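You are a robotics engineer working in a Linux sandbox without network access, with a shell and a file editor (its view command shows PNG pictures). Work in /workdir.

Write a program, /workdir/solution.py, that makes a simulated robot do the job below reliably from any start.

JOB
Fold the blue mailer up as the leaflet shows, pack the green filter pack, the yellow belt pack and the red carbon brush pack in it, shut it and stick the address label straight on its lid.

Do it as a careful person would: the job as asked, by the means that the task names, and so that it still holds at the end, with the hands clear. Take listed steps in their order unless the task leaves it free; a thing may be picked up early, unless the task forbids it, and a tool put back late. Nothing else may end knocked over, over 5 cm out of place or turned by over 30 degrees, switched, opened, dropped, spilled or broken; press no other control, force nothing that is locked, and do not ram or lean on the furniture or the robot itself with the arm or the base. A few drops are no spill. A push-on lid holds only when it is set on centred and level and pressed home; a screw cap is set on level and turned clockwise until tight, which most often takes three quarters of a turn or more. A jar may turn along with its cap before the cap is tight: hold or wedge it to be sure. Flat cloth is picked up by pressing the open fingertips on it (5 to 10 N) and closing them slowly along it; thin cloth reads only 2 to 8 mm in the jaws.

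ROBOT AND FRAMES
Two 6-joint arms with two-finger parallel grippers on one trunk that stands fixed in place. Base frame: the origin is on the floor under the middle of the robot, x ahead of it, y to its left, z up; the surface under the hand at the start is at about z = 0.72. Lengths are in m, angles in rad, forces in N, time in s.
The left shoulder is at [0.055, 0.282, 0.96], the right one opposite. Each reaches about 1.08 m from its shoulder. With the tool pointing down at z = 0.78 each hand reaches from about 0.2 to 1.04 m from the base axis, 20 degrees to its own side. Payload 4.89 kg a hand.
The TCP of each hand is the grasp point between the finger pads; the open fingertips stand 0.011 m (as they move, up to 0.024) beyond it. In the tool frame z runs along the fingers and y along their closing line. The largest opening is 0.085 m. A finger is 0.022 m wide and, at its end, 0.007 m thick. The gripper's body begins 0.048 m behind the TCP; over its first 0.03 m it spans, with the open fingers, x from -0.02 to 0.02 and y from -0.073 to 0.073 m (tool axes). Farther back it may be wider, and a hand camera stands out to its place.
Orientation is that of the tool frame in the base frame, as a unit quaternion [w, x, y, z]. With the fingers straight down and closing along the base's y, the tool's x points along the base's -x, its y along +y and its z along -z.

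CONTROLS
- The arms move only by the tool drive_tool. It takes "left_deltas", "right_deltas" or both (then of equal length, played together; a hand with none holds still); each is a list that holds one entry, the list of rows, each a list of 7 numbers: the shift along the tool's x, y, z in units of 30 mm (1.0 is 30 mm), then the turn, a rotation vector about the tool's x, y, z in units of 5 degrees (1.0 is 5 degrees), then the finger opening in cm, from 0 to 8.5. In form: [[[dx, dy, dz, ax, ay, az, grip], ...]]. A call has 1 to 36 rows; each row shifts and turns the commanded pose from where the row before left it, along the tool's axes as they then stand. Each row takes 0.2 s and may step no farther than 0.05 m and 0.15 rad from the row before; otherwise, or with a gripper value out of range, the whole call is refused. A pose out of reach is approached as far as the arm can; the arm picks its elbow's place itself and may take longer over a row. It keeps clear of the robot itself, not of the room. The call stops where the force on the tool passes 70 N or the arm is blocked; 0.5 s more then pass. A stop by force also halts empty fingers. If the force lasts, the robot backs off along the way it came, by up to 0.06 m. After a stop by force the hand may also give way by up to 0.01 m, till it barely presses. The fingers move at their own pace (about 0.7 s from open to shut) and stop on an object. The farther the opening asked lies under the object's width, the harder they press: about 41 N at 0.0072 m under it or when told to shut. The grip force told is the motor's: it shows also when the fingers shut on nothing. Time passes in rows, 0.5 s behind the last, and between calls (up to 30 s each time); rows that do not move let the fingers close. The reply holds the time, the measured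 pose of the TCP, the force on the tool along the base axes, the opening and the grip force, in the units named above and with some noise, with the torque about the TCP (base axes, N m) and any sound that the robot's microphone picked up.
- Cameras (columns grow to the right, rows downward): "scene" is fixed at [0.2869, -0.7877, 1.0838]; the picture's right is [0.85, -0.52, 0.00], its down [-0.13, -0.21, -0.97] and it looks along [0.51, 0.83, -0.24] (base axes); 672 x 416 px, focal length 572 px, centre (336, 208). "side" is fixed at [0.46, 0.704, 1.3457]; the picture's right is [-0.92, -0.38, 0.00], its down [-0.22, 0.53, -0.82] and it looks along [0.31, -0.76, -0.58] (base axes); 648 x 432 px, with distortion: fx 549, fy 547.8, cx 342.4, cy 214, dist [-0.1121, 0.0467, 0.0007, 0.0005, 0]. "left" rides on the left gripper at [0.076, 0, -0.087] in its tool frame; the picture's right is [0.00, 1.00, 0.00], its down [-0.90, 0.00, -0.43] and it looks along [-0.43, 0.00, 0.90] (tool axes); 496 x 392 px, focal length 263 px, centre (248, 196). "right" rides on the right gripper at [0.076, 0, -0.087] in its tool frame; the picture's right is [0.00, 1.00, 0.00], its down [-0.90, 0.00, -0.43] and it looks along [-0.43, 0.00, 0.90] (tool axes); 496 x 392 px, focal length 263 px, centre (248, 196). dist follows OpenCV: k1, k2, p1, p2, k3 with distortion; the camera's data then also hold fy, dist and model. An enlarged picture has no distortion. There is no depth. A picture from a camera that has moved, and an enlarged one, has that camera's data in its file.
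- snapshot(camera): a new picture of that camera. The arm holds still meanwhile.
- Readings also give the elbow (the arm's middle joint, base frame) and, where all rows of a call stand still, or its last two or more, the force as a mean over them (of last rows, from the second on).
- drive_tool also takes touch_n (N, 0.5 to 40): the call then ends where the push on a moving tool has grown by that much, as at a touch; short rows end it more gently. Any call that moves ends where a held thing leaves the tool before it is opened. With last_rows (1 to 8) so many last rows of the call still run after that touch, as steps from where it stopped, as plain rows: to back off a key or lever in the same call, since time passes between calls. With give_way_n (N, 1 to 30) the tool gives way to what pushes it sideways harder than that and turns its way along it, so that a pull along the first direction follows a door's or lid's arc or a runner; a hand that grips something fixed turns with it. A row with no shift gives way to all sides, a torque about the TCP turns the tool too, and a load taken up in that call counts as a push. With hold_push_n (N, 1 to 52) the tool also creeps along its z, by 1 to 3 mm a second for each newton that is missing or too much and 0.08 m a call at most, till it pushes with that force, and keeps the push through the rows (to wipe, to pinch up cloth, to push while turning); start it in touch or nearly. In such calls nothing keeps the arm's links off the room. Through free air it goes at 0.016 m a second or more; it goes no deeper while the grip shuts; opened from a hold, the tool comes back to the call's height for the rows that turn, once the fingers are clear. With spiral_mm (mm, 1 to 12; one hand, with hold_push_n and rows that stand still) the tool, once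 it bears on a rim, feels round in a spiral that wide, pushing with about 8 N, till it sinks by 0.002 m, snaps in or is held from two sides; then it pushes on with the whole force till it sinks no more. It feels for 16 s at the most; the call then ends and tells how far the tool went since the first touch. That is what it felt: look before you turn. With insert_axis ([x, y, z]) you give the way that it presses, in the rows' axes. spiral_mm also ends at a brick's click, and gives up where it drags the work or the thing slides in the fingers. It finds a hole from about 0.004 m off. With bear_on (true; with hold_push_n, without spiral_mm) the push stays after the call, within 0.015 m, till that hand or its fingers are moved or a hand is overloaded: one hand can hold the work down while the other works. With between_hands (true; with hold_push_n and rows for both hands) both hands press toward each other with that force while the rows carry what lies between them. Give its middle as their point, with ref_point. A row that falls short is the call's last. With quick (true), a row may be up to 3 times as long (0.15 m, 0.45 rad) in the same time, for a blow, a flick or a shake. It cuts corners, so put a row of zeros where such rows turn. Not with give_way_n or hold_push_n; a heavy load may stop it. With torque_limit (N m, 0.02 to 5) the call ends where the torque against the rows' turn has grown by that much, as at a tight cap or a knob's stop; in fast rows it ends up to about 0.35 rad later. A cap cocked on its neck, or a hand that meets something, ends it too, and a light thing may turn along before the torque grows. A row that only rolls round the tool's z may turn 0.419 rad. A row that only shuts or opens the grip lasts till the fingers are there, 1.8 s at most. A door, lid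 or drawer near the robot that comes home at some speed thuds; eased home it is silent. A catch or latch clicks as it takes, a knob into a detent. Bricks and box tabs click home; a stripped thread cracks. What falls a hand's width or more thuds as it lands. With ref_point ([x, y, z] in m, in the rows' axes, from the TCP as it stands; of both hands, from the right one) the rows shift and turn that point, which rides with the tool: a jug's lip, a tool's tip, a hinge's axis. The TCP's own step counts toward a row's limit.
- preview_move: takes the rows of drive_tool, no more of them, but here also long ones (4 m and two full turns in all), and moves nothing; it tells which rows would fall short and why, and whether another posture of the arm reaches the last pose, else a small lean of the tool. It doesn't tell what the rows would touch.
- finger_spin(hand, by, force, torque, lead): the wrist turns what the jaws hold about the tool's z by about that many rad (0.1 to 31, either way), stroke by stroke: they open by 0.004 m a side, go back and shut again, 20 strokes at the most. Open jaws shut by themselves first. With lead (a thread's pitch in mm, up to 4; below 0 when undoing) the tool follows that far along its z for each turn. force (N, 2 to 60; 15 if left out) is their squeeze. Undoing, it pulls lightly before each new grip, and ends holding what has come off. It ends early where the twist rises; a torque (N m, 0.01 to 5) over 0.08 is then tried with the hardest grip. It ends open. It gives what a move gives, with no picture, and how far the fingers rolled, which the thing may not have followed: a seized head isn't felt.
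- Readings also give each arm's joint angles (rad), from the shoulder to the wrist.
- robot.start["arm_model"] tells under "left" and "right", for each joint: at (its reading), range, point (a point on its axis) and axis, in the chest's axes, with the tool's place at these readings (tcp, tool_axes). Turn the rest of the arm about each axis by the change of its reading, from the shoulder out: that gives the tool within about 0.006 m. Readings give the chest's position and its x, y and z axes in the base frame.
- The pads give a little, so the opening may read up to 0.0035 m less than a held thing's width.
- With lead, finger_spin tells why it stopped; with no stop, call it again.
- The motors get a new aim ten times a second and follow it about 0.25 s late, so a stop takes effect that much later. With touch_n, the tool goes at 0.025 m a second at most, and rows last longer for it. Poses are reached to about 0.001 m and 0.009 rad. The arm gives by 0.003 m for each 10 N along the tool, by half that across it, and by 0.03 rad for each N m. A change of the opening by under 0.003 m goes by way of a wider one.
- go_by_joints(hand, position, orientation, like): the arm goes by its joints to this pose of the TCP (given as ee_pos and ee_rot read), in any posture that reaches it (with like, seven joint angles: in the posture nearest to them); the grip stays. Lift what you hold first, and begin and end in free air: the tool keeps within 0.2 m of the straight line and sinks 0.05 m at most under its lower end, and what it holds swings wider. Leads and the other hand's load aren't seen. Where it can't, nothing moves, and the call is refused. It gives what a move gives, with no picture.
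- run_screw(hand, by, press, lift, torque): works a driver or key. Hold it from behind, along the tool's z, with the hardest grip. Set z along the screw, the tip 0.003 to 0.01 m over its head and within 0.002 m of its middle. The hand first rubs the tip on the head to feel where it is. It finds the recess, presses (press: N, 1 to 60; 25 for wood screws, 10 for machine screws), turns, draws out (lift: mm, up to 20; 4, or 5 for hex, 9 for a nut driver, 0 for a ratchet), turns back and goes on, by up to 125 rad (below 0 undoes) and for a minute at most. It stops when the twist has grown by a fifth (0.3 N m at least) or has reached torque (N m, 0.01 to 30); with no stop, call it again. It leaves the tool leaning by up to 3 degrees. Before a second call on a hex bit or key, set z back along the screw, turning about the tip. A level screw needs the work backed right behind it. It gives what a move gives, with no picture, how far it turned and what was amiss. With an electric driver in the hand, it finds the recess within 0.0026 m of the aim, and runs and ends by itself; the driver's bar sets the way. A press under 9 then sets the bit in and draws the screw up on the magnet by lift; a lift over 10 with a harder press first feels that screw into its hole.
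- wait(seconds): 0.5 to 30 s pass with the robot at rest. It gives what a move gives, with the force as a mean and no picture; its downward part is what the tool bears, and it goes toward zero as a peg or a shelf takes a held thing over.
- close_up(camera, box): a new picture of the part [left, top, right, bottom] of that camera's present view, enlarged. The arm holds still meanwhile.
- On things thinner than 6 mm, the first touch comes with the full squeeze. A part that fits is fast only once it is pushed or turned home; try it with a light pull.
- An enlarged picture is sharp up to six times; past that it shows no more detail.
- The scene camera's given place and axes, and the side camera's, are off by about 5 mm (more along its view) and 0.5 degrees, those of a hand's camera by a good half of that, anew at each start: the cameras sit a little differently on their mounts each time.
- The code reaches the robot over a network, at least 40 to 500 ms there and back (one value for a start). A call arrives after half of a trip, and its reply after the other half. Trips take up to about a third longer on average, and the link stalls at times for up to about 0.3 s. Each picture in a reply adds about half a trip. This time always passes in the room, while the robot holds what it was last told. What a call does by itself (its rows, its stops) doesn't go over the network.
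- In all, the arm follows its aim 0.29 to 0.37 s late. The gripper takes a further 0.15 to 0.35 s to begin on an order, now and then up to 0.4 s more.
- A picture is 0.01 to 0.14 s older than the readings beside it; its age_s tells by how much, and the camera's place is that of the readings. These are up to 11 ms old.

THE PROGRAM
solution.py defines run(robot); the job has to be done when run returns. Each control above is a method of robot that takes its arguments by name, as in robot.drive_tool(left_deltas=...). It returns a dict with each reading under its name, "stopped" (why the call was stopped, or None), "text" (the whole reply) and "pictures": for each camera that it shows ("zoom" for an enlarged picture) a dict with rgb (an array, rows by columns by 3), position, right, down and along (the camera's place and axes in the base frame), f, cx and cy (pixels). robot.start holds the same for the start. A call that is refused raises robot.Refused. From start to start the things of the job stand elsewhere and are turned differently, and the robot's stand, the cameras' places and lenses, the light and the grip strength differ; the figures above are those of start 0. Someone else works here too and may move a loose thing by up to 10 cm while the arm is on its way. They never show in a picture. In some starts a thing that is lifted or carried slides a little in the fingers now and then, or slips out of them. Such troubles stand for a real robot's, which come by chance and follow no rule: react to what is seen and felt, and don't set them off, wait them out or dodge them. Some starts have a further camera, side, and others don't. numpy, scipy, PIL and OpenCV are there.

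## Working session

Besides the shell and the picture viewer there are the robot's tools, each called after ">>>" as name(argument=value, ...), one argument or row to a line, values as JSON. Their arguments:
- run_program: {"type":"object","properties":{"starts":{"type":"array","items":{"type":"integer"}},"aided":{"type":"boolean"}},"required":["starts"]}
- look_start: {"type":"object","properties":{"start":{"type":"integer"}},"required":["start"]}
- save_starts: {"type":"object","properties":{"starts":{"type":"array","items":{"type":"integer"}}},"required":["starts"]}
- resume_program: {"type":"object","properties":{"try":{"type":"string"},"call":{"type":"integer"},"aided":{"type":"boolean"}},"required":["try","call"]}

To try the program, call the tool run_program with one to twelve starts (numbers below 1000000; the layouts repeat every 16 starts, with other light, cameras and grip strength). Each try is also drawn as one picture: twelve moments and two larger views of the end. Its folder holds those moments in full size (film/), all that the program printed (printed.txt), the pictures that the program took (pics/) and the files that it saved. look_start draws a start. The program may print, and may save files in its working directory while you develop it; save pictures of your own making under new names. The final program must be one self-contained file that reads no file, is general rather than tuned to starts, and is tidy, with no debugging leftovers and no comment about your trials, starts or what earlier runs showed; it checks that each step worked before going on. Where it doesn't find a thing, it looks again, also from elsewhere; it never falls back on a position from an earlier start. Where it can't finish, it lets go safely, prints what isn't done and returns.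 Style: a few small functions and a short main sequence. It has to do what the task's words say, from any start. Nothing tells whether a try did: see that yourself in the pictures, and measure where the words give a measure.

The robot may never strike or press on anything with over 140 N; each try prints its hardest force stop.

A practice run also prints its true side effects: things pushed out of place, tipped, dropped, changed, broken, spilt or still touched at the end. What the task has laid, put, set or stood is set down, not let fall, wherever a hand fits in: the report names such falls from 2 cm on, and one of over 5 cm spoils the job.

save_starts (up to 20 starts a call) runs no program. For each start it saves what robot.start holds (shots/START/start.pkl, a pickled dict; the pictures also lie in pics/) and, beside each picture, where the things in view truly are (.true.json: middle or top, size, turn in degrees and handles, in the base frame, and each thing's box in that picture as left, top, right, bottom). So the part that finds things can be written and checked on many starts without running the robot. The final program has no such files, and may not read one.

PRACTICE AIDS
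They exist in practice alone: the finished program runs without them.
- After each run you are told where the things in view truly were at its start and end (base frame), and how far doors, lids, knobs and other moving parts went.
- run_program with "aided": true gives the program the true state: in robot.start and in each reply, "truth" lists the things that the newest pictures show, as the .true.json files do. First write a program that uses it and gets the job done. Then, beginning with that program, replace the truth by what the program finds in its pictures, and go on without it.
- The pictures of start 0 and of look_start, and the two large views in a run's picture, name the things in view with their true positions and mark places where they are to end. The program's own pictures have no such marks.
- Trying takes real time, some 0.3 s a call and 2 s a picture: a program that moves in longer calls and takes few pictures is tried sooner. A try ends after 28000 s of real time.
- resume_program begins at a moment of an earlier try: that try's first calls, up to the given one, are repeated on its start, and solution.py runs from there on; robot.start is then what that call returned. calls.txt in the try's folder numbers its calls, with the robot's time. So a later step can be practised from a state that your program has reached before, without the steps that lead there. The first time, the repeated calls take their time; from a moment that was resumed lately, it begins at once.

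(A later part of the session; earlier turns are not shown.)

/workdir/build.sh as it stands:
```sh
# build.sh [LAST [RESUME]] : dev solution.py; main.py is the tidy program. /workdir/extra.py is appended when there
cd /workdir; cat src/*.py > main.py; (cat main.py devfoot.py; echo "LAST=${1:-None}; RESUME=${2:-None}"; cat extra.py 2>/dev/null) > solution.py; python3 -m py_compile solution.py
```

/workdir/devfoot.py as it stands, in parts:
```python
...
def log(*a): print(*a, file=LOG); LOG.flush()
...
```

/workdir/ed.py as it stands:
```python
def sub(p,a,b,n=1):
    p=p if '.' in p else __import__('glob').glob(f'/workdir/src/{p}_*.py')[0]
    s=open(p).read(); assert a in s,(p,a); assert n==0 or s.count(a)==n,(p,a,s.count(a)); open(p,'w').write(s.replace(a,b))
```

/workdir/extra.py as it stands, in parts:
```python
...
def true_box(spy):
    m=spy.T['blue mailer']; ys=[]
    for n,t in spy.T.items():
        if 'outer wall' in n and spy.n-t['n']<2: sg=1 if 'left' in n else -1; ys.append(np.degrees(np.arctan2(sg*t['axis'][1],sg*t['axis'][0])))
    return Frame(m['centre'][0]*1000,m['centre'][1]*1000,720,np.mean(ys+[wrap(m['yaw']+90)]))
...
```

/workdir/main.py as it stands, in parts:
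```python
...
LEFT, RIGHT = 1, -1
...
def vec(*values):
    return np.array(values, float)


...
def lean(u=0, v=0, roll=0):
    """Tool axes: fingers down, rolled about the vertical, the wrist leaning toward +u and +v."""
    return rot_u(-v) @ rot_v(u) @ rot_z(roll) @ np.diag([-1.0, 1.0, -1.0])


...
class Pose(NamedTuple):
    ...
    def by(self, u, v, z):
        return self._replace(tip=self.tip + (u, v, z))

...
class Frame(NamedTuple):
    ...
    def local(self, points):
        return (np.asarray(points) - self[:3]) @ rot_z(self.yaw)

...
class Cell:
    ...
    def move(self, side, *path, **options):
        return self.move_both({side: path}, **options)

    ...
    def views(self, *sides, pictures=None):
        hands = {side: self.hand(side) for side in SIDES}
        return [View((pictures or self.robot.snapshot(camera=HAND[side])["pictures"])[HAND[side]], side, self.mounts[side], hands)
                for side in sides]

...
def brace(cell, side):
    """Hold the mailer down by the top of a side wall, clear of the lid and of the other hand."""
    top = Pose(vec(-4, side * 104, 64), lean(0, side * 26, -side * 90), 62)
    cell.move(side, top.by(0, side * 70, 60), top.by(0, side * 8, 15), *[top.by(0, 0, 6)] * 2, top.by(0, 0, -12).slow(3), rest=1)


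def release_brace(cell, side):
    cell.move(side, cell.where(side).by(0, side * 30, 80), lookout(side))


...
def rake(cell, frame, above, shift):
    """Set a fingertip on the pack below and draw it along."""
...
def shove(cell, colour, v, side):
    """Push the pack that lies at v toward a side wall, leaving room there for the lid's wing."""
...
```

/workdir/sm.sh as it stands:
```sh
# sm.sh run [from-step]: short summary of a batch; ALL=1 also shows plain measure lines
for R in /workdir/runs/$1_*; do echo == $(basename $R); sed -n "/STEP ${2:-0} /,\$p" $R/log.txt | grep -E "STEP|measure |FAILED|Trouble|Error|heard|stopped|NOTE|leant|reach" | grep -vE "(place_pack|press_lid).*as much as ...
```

```bash
cd /workdir && W=160 ./sm.sh 077 9 | cut -c1-170 | head -70; sed -n '/STEP 9 /,$p' runs/077_start59/log.txt | grep -E "brace|shove" | head -24 | cut -c1-200
```

```text
== 077_start47
S9 #195 t=493 pack_all>shove:1080 L[ 2.6 22.6 16.3] F[0.1 0.6 1.5] g0.0 stopped in row 5 (left hand): the force on the tool changed by as much as was asked; the
S9  0.81 moved [ 0.3 18.2] 4.6 ERR [-0.4 -0.1] 0.2 F=89/90 B=91/91 | 
S9  0.82 moved [-3.3 25.4] 4.2 ERR [ 0.4 -0.6] 0.4 F=90/90 B=91/91 | 
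S9  0.86 moved [ 0.4 16.9] 4.5 ERR [ 0.1 -0.5] -0.1 F=90/90 B=91/91 | 
S9  0.83 moved [-0.6 21.3] 4.0 ERR [-0.4 -0.6] -0.1 F=90/90 B=91/91 | 
S9  0.90 moved [-0.6 18.7] 4.2 ERR [ 0.2 -0.1] -0.2 F=90/90 B=91/91 | 
S9 #267 t=650 pick_pack>rake:1017 L[339.3 182.3 23.3] F[0.1 0.2 0.2] g0.1 stopped in row 6 (left hand): the force on the tool changed by as much as was asked; t
S9 #286 t=695 pack_all>shove:1080 L[ 2.5 -10.7 16.3] F[-0.9 -0.2 0.3] g0.1 stopped in row 5 (left hand): the force on the tool changed by as much as was asked; 
S9  0.63 moved [ 6.9 14.4] 4.1 ERR [-5.7 -1. ] -0.2 F=86/90 B=92/91 | 
S9  0.60 moved [-0.4 24.2] 1.6 ERR [-9. -2.9] 0.1 F=84/90 B=92/91 | 
S9  NOTE matches [np.float64(0.48), np.float64(0.58), np.float64(0.65)]
S9  0.65 moved [-4.4 22.3] 3.7 ERR [-9.2 -0.9] 0.2 F=84/90 B=92/91 | 
S9  0.89 moved [-14. 21.8] 3.4 ERR [ 1.1 -0.6] -0.2 F=91/90 B=91/91 | 
S9  0.76 moved [-1.7 18.6] 5.1 ERR [ 0.3 -1.3] 0.0 F=91/90 B=91/91 | 
S9  0.80 moved [-1.9 17.8] 5.2 ERR [ 0.5 -0.7] -0.3 F=91/90 B=91/91 | 
S9 #385 t=907 pack_all>shove:1082 L[-11.5 -35.5 106.6] F[0.1 0.6 0.5] g0.1 the left forearm leant on something, up to 7 N
S9  0.90 moved [-1.1 14.6] 5.0 ERR [ 0.2 -1.9] -0.3 F=91/90 B=90/91 | 
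S9  NOTE Trouble: the packs are not all in the mailer
S9  0.90 moved [-0.4 0. ] -0.0 ERR [ 0.5 -2. ] -0.3 F=91/90 B=90/91 | 
S9 #417 t=984 pack_all>shove:1080 L[ 1.9 -38.8 22.8] F[0.4 0. 0.5] g0.0 stopped in row 4 (left hand): the force on the tool changed by as much as was asked; the
S9  0.90 moved [ 0.6 11.7] 3.8 ERR [0.1 0.3] -0.2 F=90/90 B=90/91 | 
S9  0.89 moved [1.4 7.4] 3.1 ERR [-0.4 0. ] -0.0 F=90/90 B=90/91 | 
S9  0.88 moved [1.5 7.2] 3.3 ERR [ 0.4 -0.3] -0.5 F=90/90 B=90/91 | 
S9  0.88 moved [ 0.2 11.3] 3.5 ERR [ 0.3 -0.5] 0.0 F=90/90 B=90/91 | 
S9  0.91 moved [7.2 7.8] 1.3 ERR [-0.6 -0.2] -0.2 F=90/90 B=90/91 | 
S9  0.92 moved [-0.3 15.1] 4.2 ERR [ 0.4 -0.2] 0.0 F=90/90 B=90/91 | 
S9  0.90 moved [ 0. 16.4] 4.4 ERR [-0.7 -0.8] -0.2 F=90/90 B=91/91 | 
S9  0.91 moved [-0.2 14.1] 4.2 ERR [ 0.2 -0.4] -0.2 F=90/90 B=91/91 | 
S9  0.90 moved [3.3 9.1] 3.2 ERR [ 0.4 -1.2] -0.3 F=90/90 B=90/91 | 
S9  0.92 moved [6.2 9.9] 3.7 ERR [ 0.4 -0.8] -0.1 F=90/90 B=90/91 | 
S9 #558 t=1295 pack_all>shove:1079 L[ 1.5 -56. 49.7] F[-1.6 1.3 -8. ] g0.2 stopped in row 5 (right hand): the force on the tool passed its limit at 70 N (the re
S9  NOTE Trouble: stopped in row 5 (right hand): the force on the tool passed its limit at 70 N (the readings are from after the stop); the commanded pose is no
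S9  0.89 moved [ 0.1 14.9] 4.1 ERR [ 0.6 -1. ] -0.1 F=90/90 B=90/91 | 
S9 #582 t=1356 pack_all>shove:1080 L[ 2.8 -54.4 22.8] F[0.2 0.2 0.5] g0.0 stopped in row 4 (left hand): the force on the tool changed by as much as was asked; t
S9  0.88 moved [1.1 9.6] 3.5 ERR [0.6 0.4] 0.2 F=90/90 B=90/91 | 
S9  0.91 moved [7.2 9. ] 3.7 ERR [ 0.1 -0.4] -0.2 F=90/90 B=90/91 | 
S9  0.90 moved [ 0. 11.4] 3.7 ERR [0.6 0.1] -0.3 F=90/90 B=90/91 | 
S9 #624 t=1450 pack_all>shove:1079 L[ 3.9 -56. 56.8] F[-0.5 1. 0.2] g0.8 stopped in row 5 (left hand): the force on the tool passed its limit at 70 N (the readi
S9  NOTE Trouble: stopped in row 5 (left hand): the force on the tool passed its limit at 70 N (the readings are from after the stop); the commanded pose is now
S9  0.86 moved [ 1.4 12.7] 5.9 ERR [ 0.5 -0.7] 0.1 F=90/90 B=90/91 | 
S9 FAILED Traceback (most recent call last):
STEP 9 put the packs in (call 175)
== 077_start57
S9 #199 t=443 pack_all>shove:1080 L[ 4.6 19.9 16.6] F[-0.5 0.4 1.6] g0.1 stopped in row 5 (left hand): the force on the tool changed by as much as was asked; th
S9  0.85 moved [ 0.2 14.2] 3.7 ERR [0.1 0.6] -0.3 F=90/89 B=90/90 | 
S9  0.85 moved [ 0.6 15.4] 4.2 ERR [-0.1 1.2] -0.5 F=90/89 B=90/90 | 
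S9  0.84 moved [ 0.8 13. ] 3.8 ERR [0.3 1.1] -0.3 F=90/89 B=90/90 | 
S9  0.87 moved [ 0.8 15.4] 4.0 ERR [0. 0.8] -0.2 F=89/89 B=90/90 | 
S9  0.86 moved [1.4 8.1] 3.2 ERR [-0.5 0.8] -0.4 F=89/89 B=90/90 | 
S9  0.85 moved [ 0.7 11. ] 3.6 ERR [0. 0.9] -0.6 F=90/89 B=90/90 | 
S9 #316 t=662 pick_pack>rake:1017 L[317.5 -46.1 24.4] F[0.4 0.1 0.2] g0.0 stopped in row 6 (left hand): the force on the tool changed by as much as was asked; t
S10 #367 t=767 clear_lid_way>rake:1017 L[ 4.2 -58.5 24.4] F[0.1 0.6 0.1] g0.1 stopped in row 6 (left hand): the force on the tool changed by as much as was aske
S10  0.61 moved [ 7.3 20.7] 4.9 ERR [-7.8 -1.3] -0.8 F=85/90 B=92/90 | 
S10  NOTE matches [np.float64(0.48), np.float64(0.57), np.float64(0.64)]
S10  0.64 moved [-0.8 26.5] 3.1 ERR [-9.9 -1.9] -0.2 F=85/90 B=92/90 | 
S10  0.63 moved [-11.5 22.5] 5.0 ERR [0.3 1. ] -0.1 F=90/90 B=90/90 | 
S10  0.80 moved [-0.8 18.3] 4.7 ERR [0.2 0.4] -0.2 F=91/90 B=90/90 | 
STEP 18 press the label down (call 524)
== 077_start59
S9 #222 t=556 pack_all>shove:1080 L[ 2.2 19. 23. ] F[ 0.2 -0.2 0.4] g0.0 stopped in row 5 (left hand): the force on the tool changed by as much as was asked; th
S9  0.86 moved [-1.2 23.1] 4.3 ERR [-0.8 -0.4] -0.1 F=89/90 B=91/91 | 
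S9  0.85 moved [-4.2 25.3] 3.8 ERR [-0.4 -0.2] 0.2 F=90/90 B=91/91 | 
S9  0.78 moved [-2.6 25.4] 3.9 ERR [-0.1 -1. ] 0.4 F=89/90 B=91/91 | 
S9  0.81 moved [ 0.2 19.8] 4.1 ERR [-1. -1.] 0.1 F=89/90 B=91/91 | 
S9  0.77 moved [-4.4 25.2] 4.1 ERR [-0.5 -1. ] 0.1 F=90/90 B=91/91 | 
S9  0.77 moved [-0.8 19.3] 4.5 ERR [-0.8 -0.5] 0.3 F=90/90 B=91/91 | 
S9  0.84 moved [-0.8 18. ] 4.5 ERR [-0.4 -0.6] -0.0 F=90/90 B=91/91 | 
S9  0.68 moved [ 5.4 13.5] 4.0 ERR [-5.1 -0.3] -0.2 F=88/90 B=92/91 | 
S9 #350 t=829 pack_all>shove:1082 L[-10.9 -24.3 106. ] F[-0.1 -0.1 -0.2] g0.0 the left forearm leant on something, up to 8 N
#220 t=553 shove>brace:968 R[  -4.5 -103.7   52.7] F[-0.2 -1.   0.8] g61.9
#221 t=555 pack_all>shove:1079 L[ 2.3 18.5 37.2] F[-0.4  0.4  0. ] g0.0
#222 t=556 pack_all>shove:1080 L[ 2.2 19.  23. ] F[ 0.2 -0.2  0.4] g0.0 stopped in row 5 (left hand): the force on the tool changed by as much as was asked; the commanded pose now li
#223 t=558 pack_all>shove:1082 L[-11.7  21.2 107.2] F[ 0.2 -0.   0. ] g0.0
#224 t=562 shove>release_brace:972 R[ -40.4 -184.4  256.3] F[-0.2  0.2 -0.6] g85.0
#234 t=583 shove>brace:968 R[  -1.8 -104.3   52.8] F[-0.2  0.2 -0.3] g62.0
#235 t=585 pack_all>shove:1079 L[ 3.3 17.5 38.2] F[ 0.1 -0.2  0. ] g0.2
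#236 t=586 pack_all>shove:1080 L[ 3.4 17.3 22.7] F[ 0.1 -0.6  0.6] g0.2 stopped in row 5 (left hand): the force on the tool changed by as much as was asked; the commanded pose now li
#237 t=588 pack_all>shove:1082 L[-10.8  16.7 105.3] F[ 0.5 -0.9  0.2] g0.2
#238 t=592 shove>release_brace:972 R[ -38.5 -185.6  255.9] F[-0.7  0.6 -0.2] g85.0
#248 t=613 shove>brace:968 R[  -3.2 -102.7   51.8] F[ 0.3 -0.  -0.3] g61.9
#249 t=615 pack_all>shove:1079 L[ 1.9 11.6 35.9] F[-0.8  0.4  0.2] g0.1
#250 t=617 pack_all>shove:1080 L[ 2.1 12.2 23. ] F[-0.9  0.   1.2] g0.1 stopped in row 5 (left hand): the force on the tool changed by as much as was asked; the commanded pose now li
#251 t=618 pack_all>shove:1082 L[-10.   13.4 107. ] F[-0.3  0.   0.6] g0.1
#252 t=622 shove>release_brace:972 R[ -39.5 -183.6  254.1] F[-0.1  0.6 -1. ] g85.0
#262 t=643 shove>brace:968 R[  -4.6 -103.8   52.4] F[ 0.8  0.8 -0.1] g61.7
#263 t=646 pack_all>shove:1079 L[ 3.4  5.2 35.5] F[0.3 0.  0.3] g0.0
#264 t=647 pack_all>shove:1080 L[ 2.3  5.3 23. ] F[ 0.  -0.4  0.7] g0.0 stopped in row 4 (left hand): the force on the tool changed by as much as was asked; the commanded pose now li
#265 t=649 pack_all>shove:1082 L[-11.5   5.2 107.6] F[-0.1 -0.2  0.7] g0.0
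#266 t=652 shove>release_brace:972 R[ -39.7 -184.3  256. ] F[0.2 0.4 0.6] g85.0
#276 t=674 shove>brace:968 R[  -2.  -104.5   52. ] F[ 0.2 -0.2  0.5] g62.0
#277 t=676 pack_all>shove:1079 L[ 8.2 -0.8 38.7] F[ 0.   0.  -0.4] g0.0
#278 t=678 pack_all>shove:1080 L[ 7.9 -0.8 23. ] F[ 0.4 -1.2 -0.5] g0.0 stopped in row 5 (left hand): the force on the tool changed by as much as was asked; the commanded pose now li
#279 t=679 pack_all>shove:1082 L[-11.    0.6 109.8] F[ 0.3  0.1 -0.6] g0.0
```

```bash
cd /workdir && ls runs/074_start40 | grep -v snap | head; for R in runs/07[0-7]_start*; do echo "$R: $(grep -E '>brace' $R/log.txt | sed -E 's/^#[0-9]+ t=[0-9]+ //; s/>brace:[0-9]+//; s/ g[0-9.]+.*//; s/ +/ /g' | awk '!s[$1 $2~/^L/]++' | head -4 | tr '\n' '|')"; done | cut -c1-260 | tail -24
```

```text
calls.txt
film
film.png
log.txt
marks.pkl
pics
printed.txt
solution.py
runs/070_start18: 
runs/071_start18: 
runs/072_start18: 
runs/073_start24: 
runs/073_start25: 
runs/073_start26: fold_wing L[ -3.1 105.1 62.9] F[-2.6 -0. 22.9]|
runs/073_start28: 
runs/074_start25: fold_wing L[ -3.2 104.5 62.4] F[-2.3 0.9 20.2]|
runs/074_start27: fold_wing L[ -3.7 103.1 63.3] F[-0.5 1.6 18.4]|
runs/074_start40: fold_wing L[ -3.5 102.9 63.2] F[-0.5 -0.8 20. ]|
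runs/074_start44: fold_wing L[ -4.4 100.9 63.5] F[ 0.2 1. 21.4]|
runs/075_start25: 
runs/076_start29: shove R[ -3.1 -104.5 51. ] F[-0. 0.5 -0.2]|
runs/076_start31: shove R[ -4.9 -102.8 52.3] F[-0. -1. 0.5]|
runs/076_start41: shove R[ -2.9 -102.2 52.3] F[-0. 0.5 1. ]|
runs/076_start43: shove R[ -3.9 -103.8 53.7] F[-0.6 -0. -0.5]|
runs/077_start47: shove R[ -3.3 -103.4 52.9] F[ 0.2 -0.2 0.7]|
runs/077_start57: shove R[ -5.5 -104.6 52.4] F[ 0.5 -0.4 -0.2]|
runs/077_start59: shove R[ -4.5 -103.7 52.7] F[-0.2 -1. 0.8]|
runs/077_start60: shove R[ -3.1 -104.3 51.9] F[ 0.7 -0.1 0.6]|
```

```bash
cd /workdir && for R in runs/07[0-7]_start*; do f=$(ls $R/*.py 2>/dev/null | head -1); [ -n "$f" ] && echo "$R $(grep -A3 'def brace' $f | grep 'top =' )"; done | awk '{k=substr($1,6,3)} !s[k]++'
```

```text
runs/070_start18     top = Pose(vec(-4, side * 104, 64), lean(0, side * 26, -side * 90), 62)
runs/071_start18     top = Pose(vec(-4, side * 104, 64), lean(0, side * 26, -side * 90), 62)
runs/072_start18     top = Pose(vec(-4, side * 104, 64), lean(0, side * 26, -side * 90), 62)
runs/073_start24     top = Pose(vec(-4, side * 104, 64), lean(0, side * 26, -side * 90), 62)
runs/074_start25     top = Pose(vec(-4, side * 104, 64), lean(0, side * 26, -side * 90), 62)
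runs/075_start25     top = Pose(vec(-4, side * 104, 64), lean(0, side * 26, -side * 90), 62)
runs/076_start29     top = Pose(vec(-4, side * 103.7, 64), lean(0, side * 33, -side * 90), 62)
runs/077_start47     top = Pose(vec(-4, side * 104, 64), lean(0, side * 26, -side * 90), 62)
```

```bash
cd /workdir && grep -E '>brace' runs/077_start57/log.txt | cut -c1-110 | tail -7; grep -E '>brace' runs/076_start29/log.txt | cut -c1-110 | tail -4; sed -n '/STEP 9 /,$p' runs/077_start57/log.txt | sed -n '14,40p' | cut -c1-130;  grep -A22 "def shove" runs/074_start40/solution.py | head -16
```

```text
#364 t=759 clear_lid_way>brace:968 R[  -4.2 -104.5   51.7] F[-0.6  1.5  0.2] g62.9
#379 t=790 clear_lid_way>brace:968 R[  -2.6 -102.8   52.7] F[ 0.1 -0.4  1.1] g62.1
#408 t=842 clear_lid_way>brace:968 R[  -3.7 -103.9   51.1] F[ 0.7  0.2 -0.7] g62.5
#423 t=874 clear_lid_way>brace:968 R[  -2.3 -104.7   52.1] F[0.7 0.4 0.3] g62.5
#460 t=956 fold_wing>brace:968 L[ -1.9 103.6  63.6] F[-4.2  0.2 24.8] g63.4
#472 t=988 fold_tuck>brace:968 L[ -3.4 101.7  64. ] F[-5.   0.6 24.1] g63.6
#485 t=1030 tuck_lid_in>brace:968 L[ -4.1 104.4  63. ] F[-2.1  0.2 21.8] g63.8
#251 t=593 clear_lid_way>brace:957 R[  -2.5 -106.2   51.9] F[0.1 0.3 0. ] g62.0
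#278 t=660 fold_wing>brace:957 L[ -1.8 104.7  61.8] F[-1.4  2.2 20.2] g63.8
#290 t=692 fold_tuck>brace:957 L[ -0.8 102.8  62.9] F[-2.8  1.9 21.9] g63.7
#303 t=738 tuck_lid_in>brace:957 L[ -1.8 103.7  62.4] F[-2.5  1.2 21.6] g63.9
#197 t=440 shove>brace:968 R[  -5.5 -104.6   52.4] F[ 0.5 -0.4 -0.2] g62.3
#198 t=442 pack_all>shove:1079 L[ 4.1 22.5 37.5] F[0.1 0.1 0.2] g0.1
#199 t=443 pack_all>shove:1080 L[ 4.6 19.9 16.6] F[-0.5  0.4  1.6] g0.1 stopped in row 5 (left hand): the force on the tool change
#200 t=445 pack_all>shove:1082 L[-14.2  16.7 106.5] F[ 0.1 -0.3 -0.1] g0.1
#201 t=448 shove>release_brace:972 R[ -41.4 -185.7  255.6] F[-0.4 -0.9 -0.4] g85.0
#202 t=450 measure>look_round:542 L[-41.3 185.  253.3] F[ 0.4 -0.7  0.2] g85.0 R[ -41.4 -185.6  255.6] F[ 0.1  0.3 -0.2] g85.0
#205 t=453 measure>look_round:542 L[ 19.4 169.7 251.8] F[-0.2 -0.4  0.9] g85.0 R[  19.6 -170.5  250.6] F[0.4 0.4 0.2] g85.0
#208 t=457 measure>measure:610 L[-40.6 182.8 253.7] F[-0.5 -0.3  0.3] g85.0 R[ -39.6 -184.2  253.4] F[-0.4 -0.   0.2] g85.0
   measure 0.85 moved [ 0.2 14.2] 3.7 z 719.9 ERR [0.1 0.6] -0.3 F=90/89 B=90/90 | 
#209 t=461 packs_inside>travel:994 L[  4.8   1.2 163.7] F[ 0.1 -0.3 -0.6] g85.0
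#211 t=466 shove>brace:968 R[  -2.5 -103.2   51.3] F[ 0.5 -0.3  0.8] g62.3
#212 t=468 pack_all>shove:1079 L[ 2.5 12.1 38.9] F[0.2 0.6 0.1] g0.2
#213 t=470 pack_all>shove:1080 L[ 2.2 11.7 23.1] F[-0.5  0.7  1.6] g0.2 stopped in row 5 (left hand): the force on the tool change
#214 t=471 pack_all>shove:1082 L[-11.2  14.6 106.9] F[-0.8  0.3 -0.8] g0.2
#215 t=474 shove>release_brace:972 R[ -38.6 -183.   254.2] F[ 0.6 -0.1 -0.8] g85.0
#216 t=476 measure>look_round:542 L[-41.9 184.5 255. ] F[-0.4  0.1  0.1] g85.0 R[ -38.3 -183.   254.1] F[ 0.3  0.1 -0.8] g85.0
#219 t=480 measure>look_round:542 L[ 21.9 170.8 249.2] F[-0.6  0.3  0.1] g85.0 R[  19.5 -170.6  247.7] F[-0.  -0.3  0.6] g85.0
#222 t=483 measure>measure:610 L[-41.1 184.8 257.2] F[-0.5  0.2 -0.4] g85.0 R[ -37.9 -184.8  257.9] F[ 0.5 -0.  -1. ] g85.0
   measure 0.85 moved [ 0.6 15.4] 4.2 z 719.9 ERR [-0.1  1.2] -0.5 F=90/89 B=90/90 | 
#223 t=487 packs_inside>travel:994 L[  2.6  -0.  164.6] F[ 0.   0.  -0.3] g85.0
#225 t=493 shove>brace:968 R[  -3.3 -105.7   53.6] F[0.  0.1 0. ] g62.5
#226 t=494 pack_all>shove:1079 L[ 4.8 11.  39.4] F[-0.3  0.1  0.5] g0.3
#227 t=496 pack_all>shove:1080 L[ 3.7  8.9 16.7] F[-0.3  0.3  0.3] g0.3 stopped in row 5 (left hand): the force on the tool change
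#228 t=498 pack_all>shove:1082 L[-11.7  10.2 109. ] F[ 0.2  0.7 -0.3] g0.3
#229 t=501 shove>release_brace:972 R[ -40.  -183.2  256.1] F[ 0.4 -0.2  0.6] g85.0
#230 t=503 measure>look_round:542 L[-39.2 187.9 252.6] F[-0.1 -0.8 -0.7] g85.0 R[ -40.  -182.8  256. ] F[ 0.1 -0.3 -0.4] g85.0
#233 t=506 measure>look_round:542 L[ 20.  169.1 252.7] F[ 0.4 -0.4 -0.2] g85.0 R[  19.9 -171.   250.8] F[-0.2 -0.1  1. ] g85.0
def shove(cell, colour, v, side):
    """Push the pack that lies at v toward a side wall, leaving room there for the lid's wing."""
    width = PACKS[colour][1]
    start, end = (Pose(vec(PACK_U, at, 8), lean(-10)) for at in (v - side * (width / 2 + 17), side * (67 - width)))
    cell.move(LEFT, start.by(-14, 0, 100), start.by(0, 0, 28), rest=1)
    cell.move(LEFT, start.slow(6), touch_n=5)
    cell.move(LEFT, end.slow(8), end, end.by(0, -side * 8, 0), start.by(0, 0, 30), start.by(-14, 0, 100))


def clear_lid_way(cell, inside):
    """Draw back a pack that lies where a wing or the tuck will come down; False if none does."""
    for colour, pack in inside.items():
        length, width, _ = PACKS[colour]
        u, v = np.clip(pack.x, length / 2 - 41, 99), np.clip(pack.y, width / 2 - 79, 79 - width / 2)
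        if max(abs(u - pack.x), abs(v - pack.y)) > 4:
            grip_wall(cell, RIGHT)
```

```bash
cd /workdir && for R in runs/074_start40 runs/074_start44 runs/074_start27 runs/074_start25 runs/073_start26; do echo == $R; sed -n '/STEP 9 /,/STEP 10 /p' $R/log.txt | grep -E "shove|measure [01]|rake" | cut -c1-120 | awk 'NR<=9'; done
```

```text
== runs/074_start40
#176 t=434 pack_all>shove:1052 L[ 2.5 23.1 36.1] F[-0.4  0.4  0.4] g0.1
#177 t=436 pack_all>shove:1053 L[ 3.2 23.9  7.8] F[ 0.3 -0.2 -0.8] g0.1
#178 t=439 pack_all>shove:1054 L[-10.9  25.1 107.9] F[ 0.3 -0.2 -1.2] g0.1
#196 t=475 pack_all>shove:1052 L[ 3.2 -8.7 35. ] F[ 0.6  0.3 -0.2] g0.0
#197 t=476 pack_all>shove:1053 L[ 3.  -9.4  7.4] F[ 0.2  1.2 -0.2] g0.0
#198 t=480 pack_all>shove:1054 L[-11.3  -9.9 106.9] F[-0.1  0.1  0.3] g0.0
#203 t=490 rake>travel:968 L[288.1 367.  103.4] F[-0.   0.3 -0.3] g0.0
#204 t=492 pick_pack>rake:990 L[289.  368.1  32.1] F[-0.5  0.8 -0.2] g0.0
#205 t=494 pick_pack>rake:991 L[289.3 367.8  23.2] F[0.4 0.8 0.4] g0.0 stopped in row 6 (left hand): the force on the to
== runs/074_start44
#193 t=490 pack_all>shove:1052 L[ 3.3 13.3 34.6] F[-0.5 -0.9  0. ] g0.0
#194 t=492 pack_all>shove:1053 L[ 4.7 13.1  8.7] F[-0.   0.4  0.8] g0.0
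#195 t=495 pack_all>shove:1054 L[ -9.4  13.1 107.8] F[ 0.4 -0.5  0.4] g0.0
#213 t=535 pack_all>shove:1052 L[  7.1 -13.2  38.4] F[-0.3  0.9  0.4] g0.1
#214 t=537 pack_all>shove:1053 L[  7.1 -13.7  10.6] F[1.5 1.2 0.5] g0.1
#215 t=540 pack_all>shove:1054 L[ -8.  -13.4 110.3] F[ 0.7 -0.2 -0.1] g0.1
#218 t=547 pack_all>shove:1052 L[  3.2 -18.3  35.2] F[ 0.1 -0.1 -1. ] g0.0
#219 t=549 pack_all>shove:1053 L[  3.8 -19.2   7.8] F[ 0.3  1.  -0.4] g0.0
#220 t=551 pack_all>shove:1054 L[-11.3 -17.8 106. ] F[0.1 1.2 0. ] g0.0
== runs/074_start27
#272 t=623 pack_all>shove:1052 L[ 3.6 23.2 34.8] F[-0.1  0.6 -0.6] g0.3
#273 t=625 pack_all>shove:1053 L[ 3.5 23.4  7.9] F[ 0.7  0.3 -0.2] g0.3
#274 t=628 pack_all>shove:1054 L[-10.9  24.5 107.6] F[-0.2  0.   0.3] g0.3 the left forearm leant on something, up to 7 
#294 t=666 pack_all>shove:1052 L[ -8.7  -6.5 116.5] F[-0.6 -0.3  0.6] g0.0 left hand out of reach, approached as far as 
#295 t=667 pack_all>shove:1052 L[ 4.1 -9.9 35.8] F[-0.7  0.5  0.4] g0.0
#296 t=669 pack_all>shove:1053 L[ 3.4 -9.5  7.1] F[-0.3 -0.2 -0.3] g0.0
#297 t=671 pack_all>shove:1054 L[-8.3 -8.6 95. ] F[ 0.3  0.4 -0.2] g0.0 left hand out of reach, approached as far as the
   measure 0.79 moved [ -0.4 -10.4] -2.0 z 719.9 ERR [0.2 1.3] 0.3 F=91/90 B=91/90 RT=90/82 | 
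== runs/074_start25
#209 t=514 pack_all>shove:1052 L[ 2.  19.4 36. ] F[-0.4  0.2 -0.4] g0.1
#210 t=516 pack_all>shove:1053 L[ 1.8 20.2  9.2] F[ 0.2 -0.2 -0.3] g0.1
#211 t=519 pack_all>shove:1054 L[-13.8  20.8 111.1] F[-0.8  0.4  0.1] g0.1
#249 t=592 pack_all>shove:1052 L[  1.8 -11.4  35.6] F[ 0.  -0.2  0.4] g0.0
#250 t=594 pack_all>shove:1053 L[  1.8 -11.1   8.4] F[0.1 0.4 0.4] g0.0
#251 t=597 pack_all>shove:1054 L[-13.  -11.1 106.3] F[ 0.2 -0.5 -0.8] g0.0
#256 t=608 rake>travel:968 L[322.2 233.7 104. ] F[-0.3  0.8 -0.2] g0.1
#257 t=610 pick_pack>rake:990 L[323.7 234.8  33.5] F[-0.1  0.1 -0.3] g0.1
#258 t=612 pick_pack>rake:991 L[323.5 234.2  24.4] F[-0.   0.4  0.6] g0.1 stopped in row 6 (left hand): the force on the
== runs/073_start26
#191 t=512 pack_all>shove:1026 L[ 2.3 24.  37. ] F[-0.5  0.7  0.3] g0.0
#192 t=514 pack_all>shove:1027 L[ 4.1 22.4  8.8] F[-0.1  0.2 -0.1] g0.0
#193 t=517 pack_all>shove:1028 L[-10.3  21.6 107.2] F[-0.  -1.2  0.2] g0.0
#211 t=556 pack_all>shove:1026 L[ 3.6 -6.3 33.4] F[ 0.3  0.  -0.1] g0.1
#212 t=559 pack_all>shove:1027 L[ 2.9 -8.1  6.3] F[-1.   0.3  0. ] g0.1
#213 t=562 pack_all>shove:1028 L[-11.6  -7.4 106.8] F[ 0.1  0.5 -0.3] g0.1
   measure 0.89 moved [ 0.5 -0.2] -0.0 z 720.0 ERR [-0.   1.6] 0.0 F=90/90 B=91/90 | 
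```

```bash
cd /workdir; ls *.png | head -50 | tr '\n' ' '; grep -n "STEP" runs/077_start57/log.txt | sed -n '10,13p'
```

```text
ortho0.png 157:STEP 9 put the packs in (call 179)
283:STEP 10 make room for the lid (call 351)
344:STEP 11 fold the left wing (call 437)
362:STEP 12 fold the right wing (call 459)
```

```bash
cd /workdir
python3 - <<'E'
from ed import sub
sub('g_pack','''    brace(cell, RIGHT)
    cell.move(LEFT, start.by(-14, 0, 100), start.by(0, 0, 28), rest=1)''','''    cell.move(LEFT, start.by(-14, 0, 100), start.by(0, 0, 28), rest=1)''')
sub('g_pack','''    cell.move(LEFT, start.by(0, 0, 30), start.by(-14, 0, 100))
    release_brace(cell, RIGHT)
''','''    cell.move(LEFT, start.by(0, 0, 30), start.by(-14, 0, 100))
''')
sub('g_pack','''        brace(cell, RIGHT)
        rake(cell, cell.box, Pose(vec(inside[colour].x, spot, 35), lean(-10, -0.35 * spot)), 1.3 * shift)
        release_brace(cell, RIGHT)
''','''        rake(cell, cell.box, Pose(vec(inside[colour].x, spot, 35), lean(-10, -0.35 * spot)), 1.3 * shift)
''')
sub('g_pack','''        cell.views(LEFT)
        cell.move(LEFT, down.by(0, 0, 16), rest=1)''','''        cell.move(LEFT, down.by(0, 0, 16), rest=1)''')
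E
cat ed.py; cat >> devfoot.py <<'E'
_inside=packs_inside
def packs_inside(cell):
    r=_inside(cell); o='   packs '+' '.join(f'{k[0]}{np.array(v)[[0,1,3]]}' for k,v in r.items())
    if SPY.T:
        b=true_box(SPY); o+=' TRUE '+' '.join(f"{n[0]}{b.local(np.array(t['centre'])*1000)[:2]}" for n,t in SPY.T.items() if 'pack' in n and SPY.n-t['n']<1)+f' box {cell.box.local(b[:3])[:2]}'
    log(o); return r
E
./build.sh 11 "('077_start57',10)"
```

```text
def sub(p,a,b,n=1):
    p=p if '.' in p else __import__('glob').glob(f'/workdir/src/{p}_*.py')[0]
    s=open(p).read(); assert a in s,(p,a); assert n==0 or s.count(a)==n,(p,a,s.count(a)); open(p,'w').write(s.replace(a,b))Traceback (most recent call last):
  File "<stdin>", line 2, in <module>
  File "/workdir/ed.py", line 2, in sub
    p=p if '.' in p else __import__('glob').glob(f'/workdir/src/{p}_*.py')[0]
                         ~~~~~~~~~~~~~~~~~~~~~~~~~~~~~~~~~~~~~~~~~~~~~~~~~^^^
IndexError: list index out of range
```

```bash
cd /workdir && python3 - <<'E'
from ed import sub
sub('g','''    brace(cell, RIGHT)
    cell.move(LEFT, start.by(-14, 0, 100), start.by(0, 0, 28), rest=1)''','''    cell.move(LEFT, start.by(-14, 0, 100), start.by(0, 0, 28), rest=1)''')
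sub('g','''    cell.move(LEFT, start.by(0, 0, 30), start.by(-14, 0, 100))
    release_brace(cell, RIGHT)
''','''    cell.move(LEFT, start.by(0, 0, 30), start.by(-14, 0, 100))
''')
sub('g','''        brace(cell, RIGHT)
        rake(cell, cell.box, Pose(vec(inside[colour].x, spot, 35), lean(-10, -0.35 * spot)), 1.3 * shift)
        release_brace(cell, RIGHT)
''','''        rake(cell, cell.box, Pose(vec(inside[colour].x, spot, 35), lean(-10, -0.35 * spot)), 1.3 * shift)
''')
sub('g','''        cell.views(LEFT)
        cell.move(LEFT, down.by(0, 0, 16), rest=1)''','''        cell.move(LEFT, down.by(0, 0, 16), rest=1)''')
E
./build.sh 11 "('077_start57',10)"; grep -c packs_inside solution.py
```

```text
5
```

>>> resume_program(
  try="077_start57",
  call=351,
  aided=true,
)

```text
start 57: the program ran to its end; ended at 776 s after 25 calls; force stops 0; side effects: none; picture: runs/078_start57/film.png
truly, at the start (base frame, m): blue mailer middle [0.727, -0.053, 0.721], turned -99.0 degrees; green filter pack middle [0.745, 0.25, 0.729], turned 58.0 degrees; blue mailer inside top [0.731, -0.053, 0.723], turned -99.0 degrees; yellow belt pack middle [0.892, 0.246, 0.728], turned -66.0 degrees; red carbon brush pack middle [1.005, 0.091, 0.729], turned -131.0 degrees; address label middle [0.909, -0.394, 0.795], turned -77.0 degrees; blue mailer left inner wall middle [0.759, 0.144, 0.721], turned to 0.0 degrees (shut 90.0, open 0.0); blue mailer left wall top middle [0.754, 0.11, 0.721], turned to 0.0 degrees (shut 90.0, open 0.0); blue mailer right front ear middle [0.626, -0.156, 0.721], turned to -0.0 degrees (shut 90.0, open 0.0); blue mailer left front ear middle [0.664, 0.078, 0.721], turned to -0.0 degrees (shut 90.0, open 0.0); blue mailer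 right wall top middle [0.701, -0.216, 0.721], turned to 0.0 degrees (shut 90.0, open 0.0); blue mailer right inner wall middle [0.696, -0.249, 0.721], turned to 0.0 degrees (shut 90.0, open 0.0); blue mailer right outer wall middle [0.707, -0.181, 0.721], turned to -0.0 degrees (shut 90.0, open 0.0); blue mailer left outer wall middle [0.748, 0.076, 0.721], turned to -0.0 degrees (shut 90.0, open 0.0); blue mailer right back ear middle [0.791, -0.183, 0.721], turned to 0.0 degrees (shut 90.0, open 0.0); blue mailer front wall middle [0.644, -0.039, 0.721], turned to -0.0 degrees (shut 90.0, open 0.0)
truly, at the end (base frame, m): blue mailer middle [0.695, -0.063, 0.721], turned -90.0 degrees; green filter pack middle [0.696, -0.113, 0.732], turned -2.0 degrees; blue mailer inside top [0.699, -0.063, 0.723], turned -90.0 degrees; yellow belt pack middle [0.698, -0.013, 0.731], turned -2.0 degrees; red carbon brush pack middle [0.702, -0.069, 0.732], turned 176.0 degrees; address label middle [0.909, -0.394, 0.795], turned -77.0 degrees; blue mailer tuck flap middle [0.745, -0.063, 0.916], turned to 0.8 degrees (shut 90.0, open 0.0); blue mailer lid middle [0.748, -0.063, 0.836], turned to 1.2 degrees (shut 90.0, open 0.0); blue mailer right lid wing middle [0.748, -0.174, 0.837], turned to -1.4 degrees (shut 90.0, open 0.0); blue mailer left lid wing middle [0.747, 0.047, 0.837], turned to 1.4 degrees (shut 90.0, open 0.0); blue mailer right wall top middle [0.695, -0.158, 0.784], turned to 92.9 degrees (shut 90.0, open 0.0); blue mailer left wall top middle [0.695, 0.032, 0.785], turned to 83.9 degrees (shut 90.0, open 0.0); blue mailer back wall middle [0.749, -0.063, 0.753], turned to 89.9 degrees (shut 90.0, open 0.0); blue mailer front wall middle [0.641, -0.063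, 0.753], turned to 89.7 degrees (shut 90.0, open 0.0); blue mailer right inner wall middle [0.695, -0.155, 0.753], turned to 86.5 degrees (shut 90.0, open 0.0); blue mailer left inner wall middle [0.695, 0.028, 0.754], turned to 95.4 degrees (shut 90.0, open 0.0)
truly, parts that move: blue mailer left inner wall turns from 90 (shut) to 0 (open) degrees: 0 at the start, 0 to 110.1 on the way, 95.4 at the end; blue mailer left wall top turns from 90 (shut) to 0 (open) degrees: 0 at the start, 0 to 86.6 on the way, 83.9 at the end; blue mailer right front ear turns from 90 (shut) to 0 (open) degrees: -0 at the start, -35.4 to 161.4 on the way, 89.5 at the end; blue mailer left front ear turns from 90 (shut) to 0 (open) degrees: -0 at the start, -35.4 to 168.5 on the way, 89.5 at the end; blue mailer right wall top turns from 90 (shut) to 0 (open) degrees: 0 at the start, -0.3 to 94 on the way, 92.9 at the end; blue mailer right inner wall turns from 90 (shut) to 0 (open) degrees: 0 at the start, 0 to 110.5 on the way, 86.5 at the end; blue mailer right outer wall turns from 90 (shut) to 0 (open) degrees: -0 at the start, -0 to 90.4 on the way, 89.6 at the end; blue mailer left outer wall turns from 90 (shut) to 0 (open) degrees: -0 at the start, -0 to 90.4 on the way, 89.6 at the end
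```

```bash
cd /workdir && cut -c1-200 runs/078_start57/log.txt | grep -v look_round
```

```text
STEP 10 make room for the lid (call 351)
#352 t=733 carry>grip_wall:736 L[-53.1  51.9  32.6] F[-0.4 -1.1  0.4] g2.9
#353 t=737 bring_back>carry:749 L[-54.8   4.1  32.1] F[-1.6 -0.   3.4] g2.9
#354 t=739 carry>release_wall:742 L[-51.5  69.3 103.2] F[ 0.  -1.3  0.4] g34.7
#361 t=749 measure>measure:610 L[-39.7 184.3 255.9] F[0.4 0.4 0. ] g85.0 R[ -41.6 -186.6  253.8] F[ 0.6 -0.9  0.1] g85.0
   measure 0.88 moved [-1.2 -0.8] 0.5 z 720.0 ERR [-0.1  1.4] -0.3 F=90/90 B=91/90 | 
#362 t=753 packs_inside>travel:994 L[  3.3   0.6 167.6] F[-0.4  1.   1.1] g85.0
   packs g[  1.6 -63.4  -1.8] r[10.6 -7.3 -6.7] y[ 4.9 52.4 -1.9] TRUE g[  1. -63.] y[ 3. 50.] r[ 7. -8.] box [-0.1  1.4]
#364 t=757 rake>travel:994 L[ -0.5 -57.9 105. ] F[-0.2 -0.3 -1. ] g0.0
#365 t=759 clear_lid_way>rake:1016 L[  3.4 -55.8  35. ] F[ 0.4 -0.7  0.4] g0.0
#366 t=760 clear_lid_way>rake:1017 L[  3.1 -59.   24.3] F[-0.4 -0.6  1.1] g0.0 stopped in row 6 (left hand): the force on the tool changed by as much as was asked; the commanded pose now li
#367 t=762 clear_lid_way>rake:1019 L[  2.3 -43.3  98.3] F[ 0.5 -0.2  0.4] g0.0
#374 t=771 measure>measure:610 L[-39.7 185.  254.1] F[-0.4 -0.7  0.8] g85.0 R[ -41.3 -184.9  255.3] F[0.2 0.7 0.2] g85.0
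   measure 0.86 moved [ 0.1 -0.1] 0.0 z 720.0 ERR [-0.2  1.5] -0.4 F=90/90 B=91/90 | 
#375 t=776 packs_inside>travel:994 L[  2.3  -1.2 168.4] F[0.6 0.7 0.2] g85.0
   packs g[  1.8 -50.2  -1.6] r[ 9.9 -5.3 -3.8] y[ 4.3 52.1 -1.8] TRUE g[  1. -50.] y[ 3. 50.] r[ 7. -6.] box [-0.2  1.5]
   real 1125
```

```bash
cd /workdir; cat off.py; nproc; grep -n -B8 "ERR \[-[79]" runs/077_start57/log.txt | cut -c1-100 | head -24
```

```text
"""offline access to snapshots: views(run_dir) -> list of (n, tag, View, snap)"""
import sys, pickle, glob, os, time, numpy as np
exec(open('/workdir/main.py').read())
src=open('/workdir/devfoot.py').read(); exec(src[src.index('def short'):src.index('class Spy')]); exec(src[src.index('def state'):src.index('def run')])
exec(open('/workdir/extra.py').read().split('_measure=')[0])
np.set_printoptions(precision=1, suppress=True, linewidth=200)
def load(f,mounts=None):
    d=pickle.load(open(f,'rb')); c=Cell.__new__(Cell); c.__dict__.update(unplain(d['state'])); c.reading=d['reading']
    if mounts: c.mounts=mounts
    side=1 if d['camera']=='left' else -1; d['cell']=c
    d['view']=lambda:c.views(side,pictures={d['camera']:d['picture']})[0]; d['n']=int(f[-7:-4]); return d
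def snaps(run,mounts=None): return [load(f,mounts) for f in sorted(glob.glob(f'/workdir/runs/{run}/snap_*.pkl'))]
def pairs(S,key='measure'): return [(a,b) for a,b in zip(S,S[1:]) if b['n']==a['n']+1 and key in a['tag'] and a['camera']=='left' and b['camera']=='right']
class Tr:
    def __init__(s,*ds):
        s.n=0; s.T={t['name']:{**t,'n':0} for d in ds for t in d['truth'] or []}
def overlay(view,faces,col=(255,255,0)):
    im=(view.rgb*255).astype('u1').copy(); im[view.seen==0]//=2
    P=view.project(view.outline(faces)@np.vstack(faces))
    for p in P: cv2.circle(im,(int(p[0]),int(p[1])),1,col,-1)
    return im
def sheet(ims,cols,scale=1,out='/tmp/m.png'):
    ims=[cv2.resize(i,None,fx=scale,fy=scale,interpolation=cv2.INTER_AREA) for i in ims]; ims+=[ims[0]*0]*(-len(ims)%cols)
    cv2.imwrite(out,np.vstack([np.hstack(ims[i:i+cols]) for i in range(0,len(ims),cols)])[...,::-1])
2
293-#365 t=764 rake>travel:994 L[ -0.8 -58.2 105.5] F[0.1 0.2 0. ] g0.1
294-#366 t=765 clear_lid_way>rake:1016 L[  4.2 -56.6  36.1] F[ 0.   0.6 -0.3] g0.1
295-#367 t=767 clear_lid_way>rake:1017 L[  4.2 -58.5  24.4] F[0.1 0.6 0.1] g0.1 stopped in row 6 (le
296-#368 t=769 clear_lid_way>rake:1019 L[  3.1 -42.   98.2] F[ 0.5  0.7 -0.5] g0.1
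297-#369 t=772 clear_lid_way>release_brace:972 R[ -40.1 -184.9  254.8] F[-0.1 -0.1  0.4] g85.0
298-#370 t=774 measure>look_round:542 L[-39.7 184.8 255.2] F[-0.4  0.   0.4] g85.0 R[ -40.1 -184.4  
299-#373 t=778 measure>look_round:542 L[ 18.2 169.3 248.3] F[-0.6  0.2  0. ] g85.0 R[  19.2 -170.7  
300-#376 t=781 measure>measure:610 L[-39.  184.8 256.3] F[ 0.5 -0.5 -0.5] g85.0 R[ -39.6 -183.3  255
301:   measure 0.61 moved [ 7.3 20.7] 4.9 z 720.0 ERR [-7.8 -1.3] -0.8 F=85/90 B=92/90 | 
--
311-#391 t=814 measure>measure:610 L[-39.3 186.  255.3] F[-0.8 -0.6  0. ] g85.0 R[ -40.4 -185.   254
312-#392 t=816 measure>look_round:542 L[-39.7 184.2 255.1] F[ 0.4 -0.7 -0.1] g85.0 R[ -40.1 -186.   
313-#395 t=820 measure>look_round:542 L[ 21.2 170.5 249.1] F[0.9 1.1 0.5] g85.0 R[  19.4 -169.5  249
314-#398 t=823 measure>measure:610 L[-40.4 184.5 254.5] F[-0.1  0.6  0.3] g85.0 R[ -39.2 -184.7  254
315-#399 t=825 measure>look_round:542 L[-40.6 185.3 254.4] F[-0.9 -0.3  0.1] g85.0 R[ -39.3 -184.9  
316-#402 t=828 measure>look_round:542 L[ 19.8 170.6 249.6] F[ 0.4 -0.4  0.4] g85.0 R[  18.6 -169.   
317-#405 t=832 measure>measure:610 L[-40.5 185.7 255.6] F[ 0.1 -0.2 -0.3] g85.0 R[ -39.5 -185.1  255
318-   NOTE matches [np.float64(0.48), np.float64(0.57), np.float64(0.64)]
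319:   measure 0.64 moved [-0.8 26.5] 3.1 z 720.0 ERR [-9.9 -1.9] -0.2 F=85/90 B=92/90 | 
```

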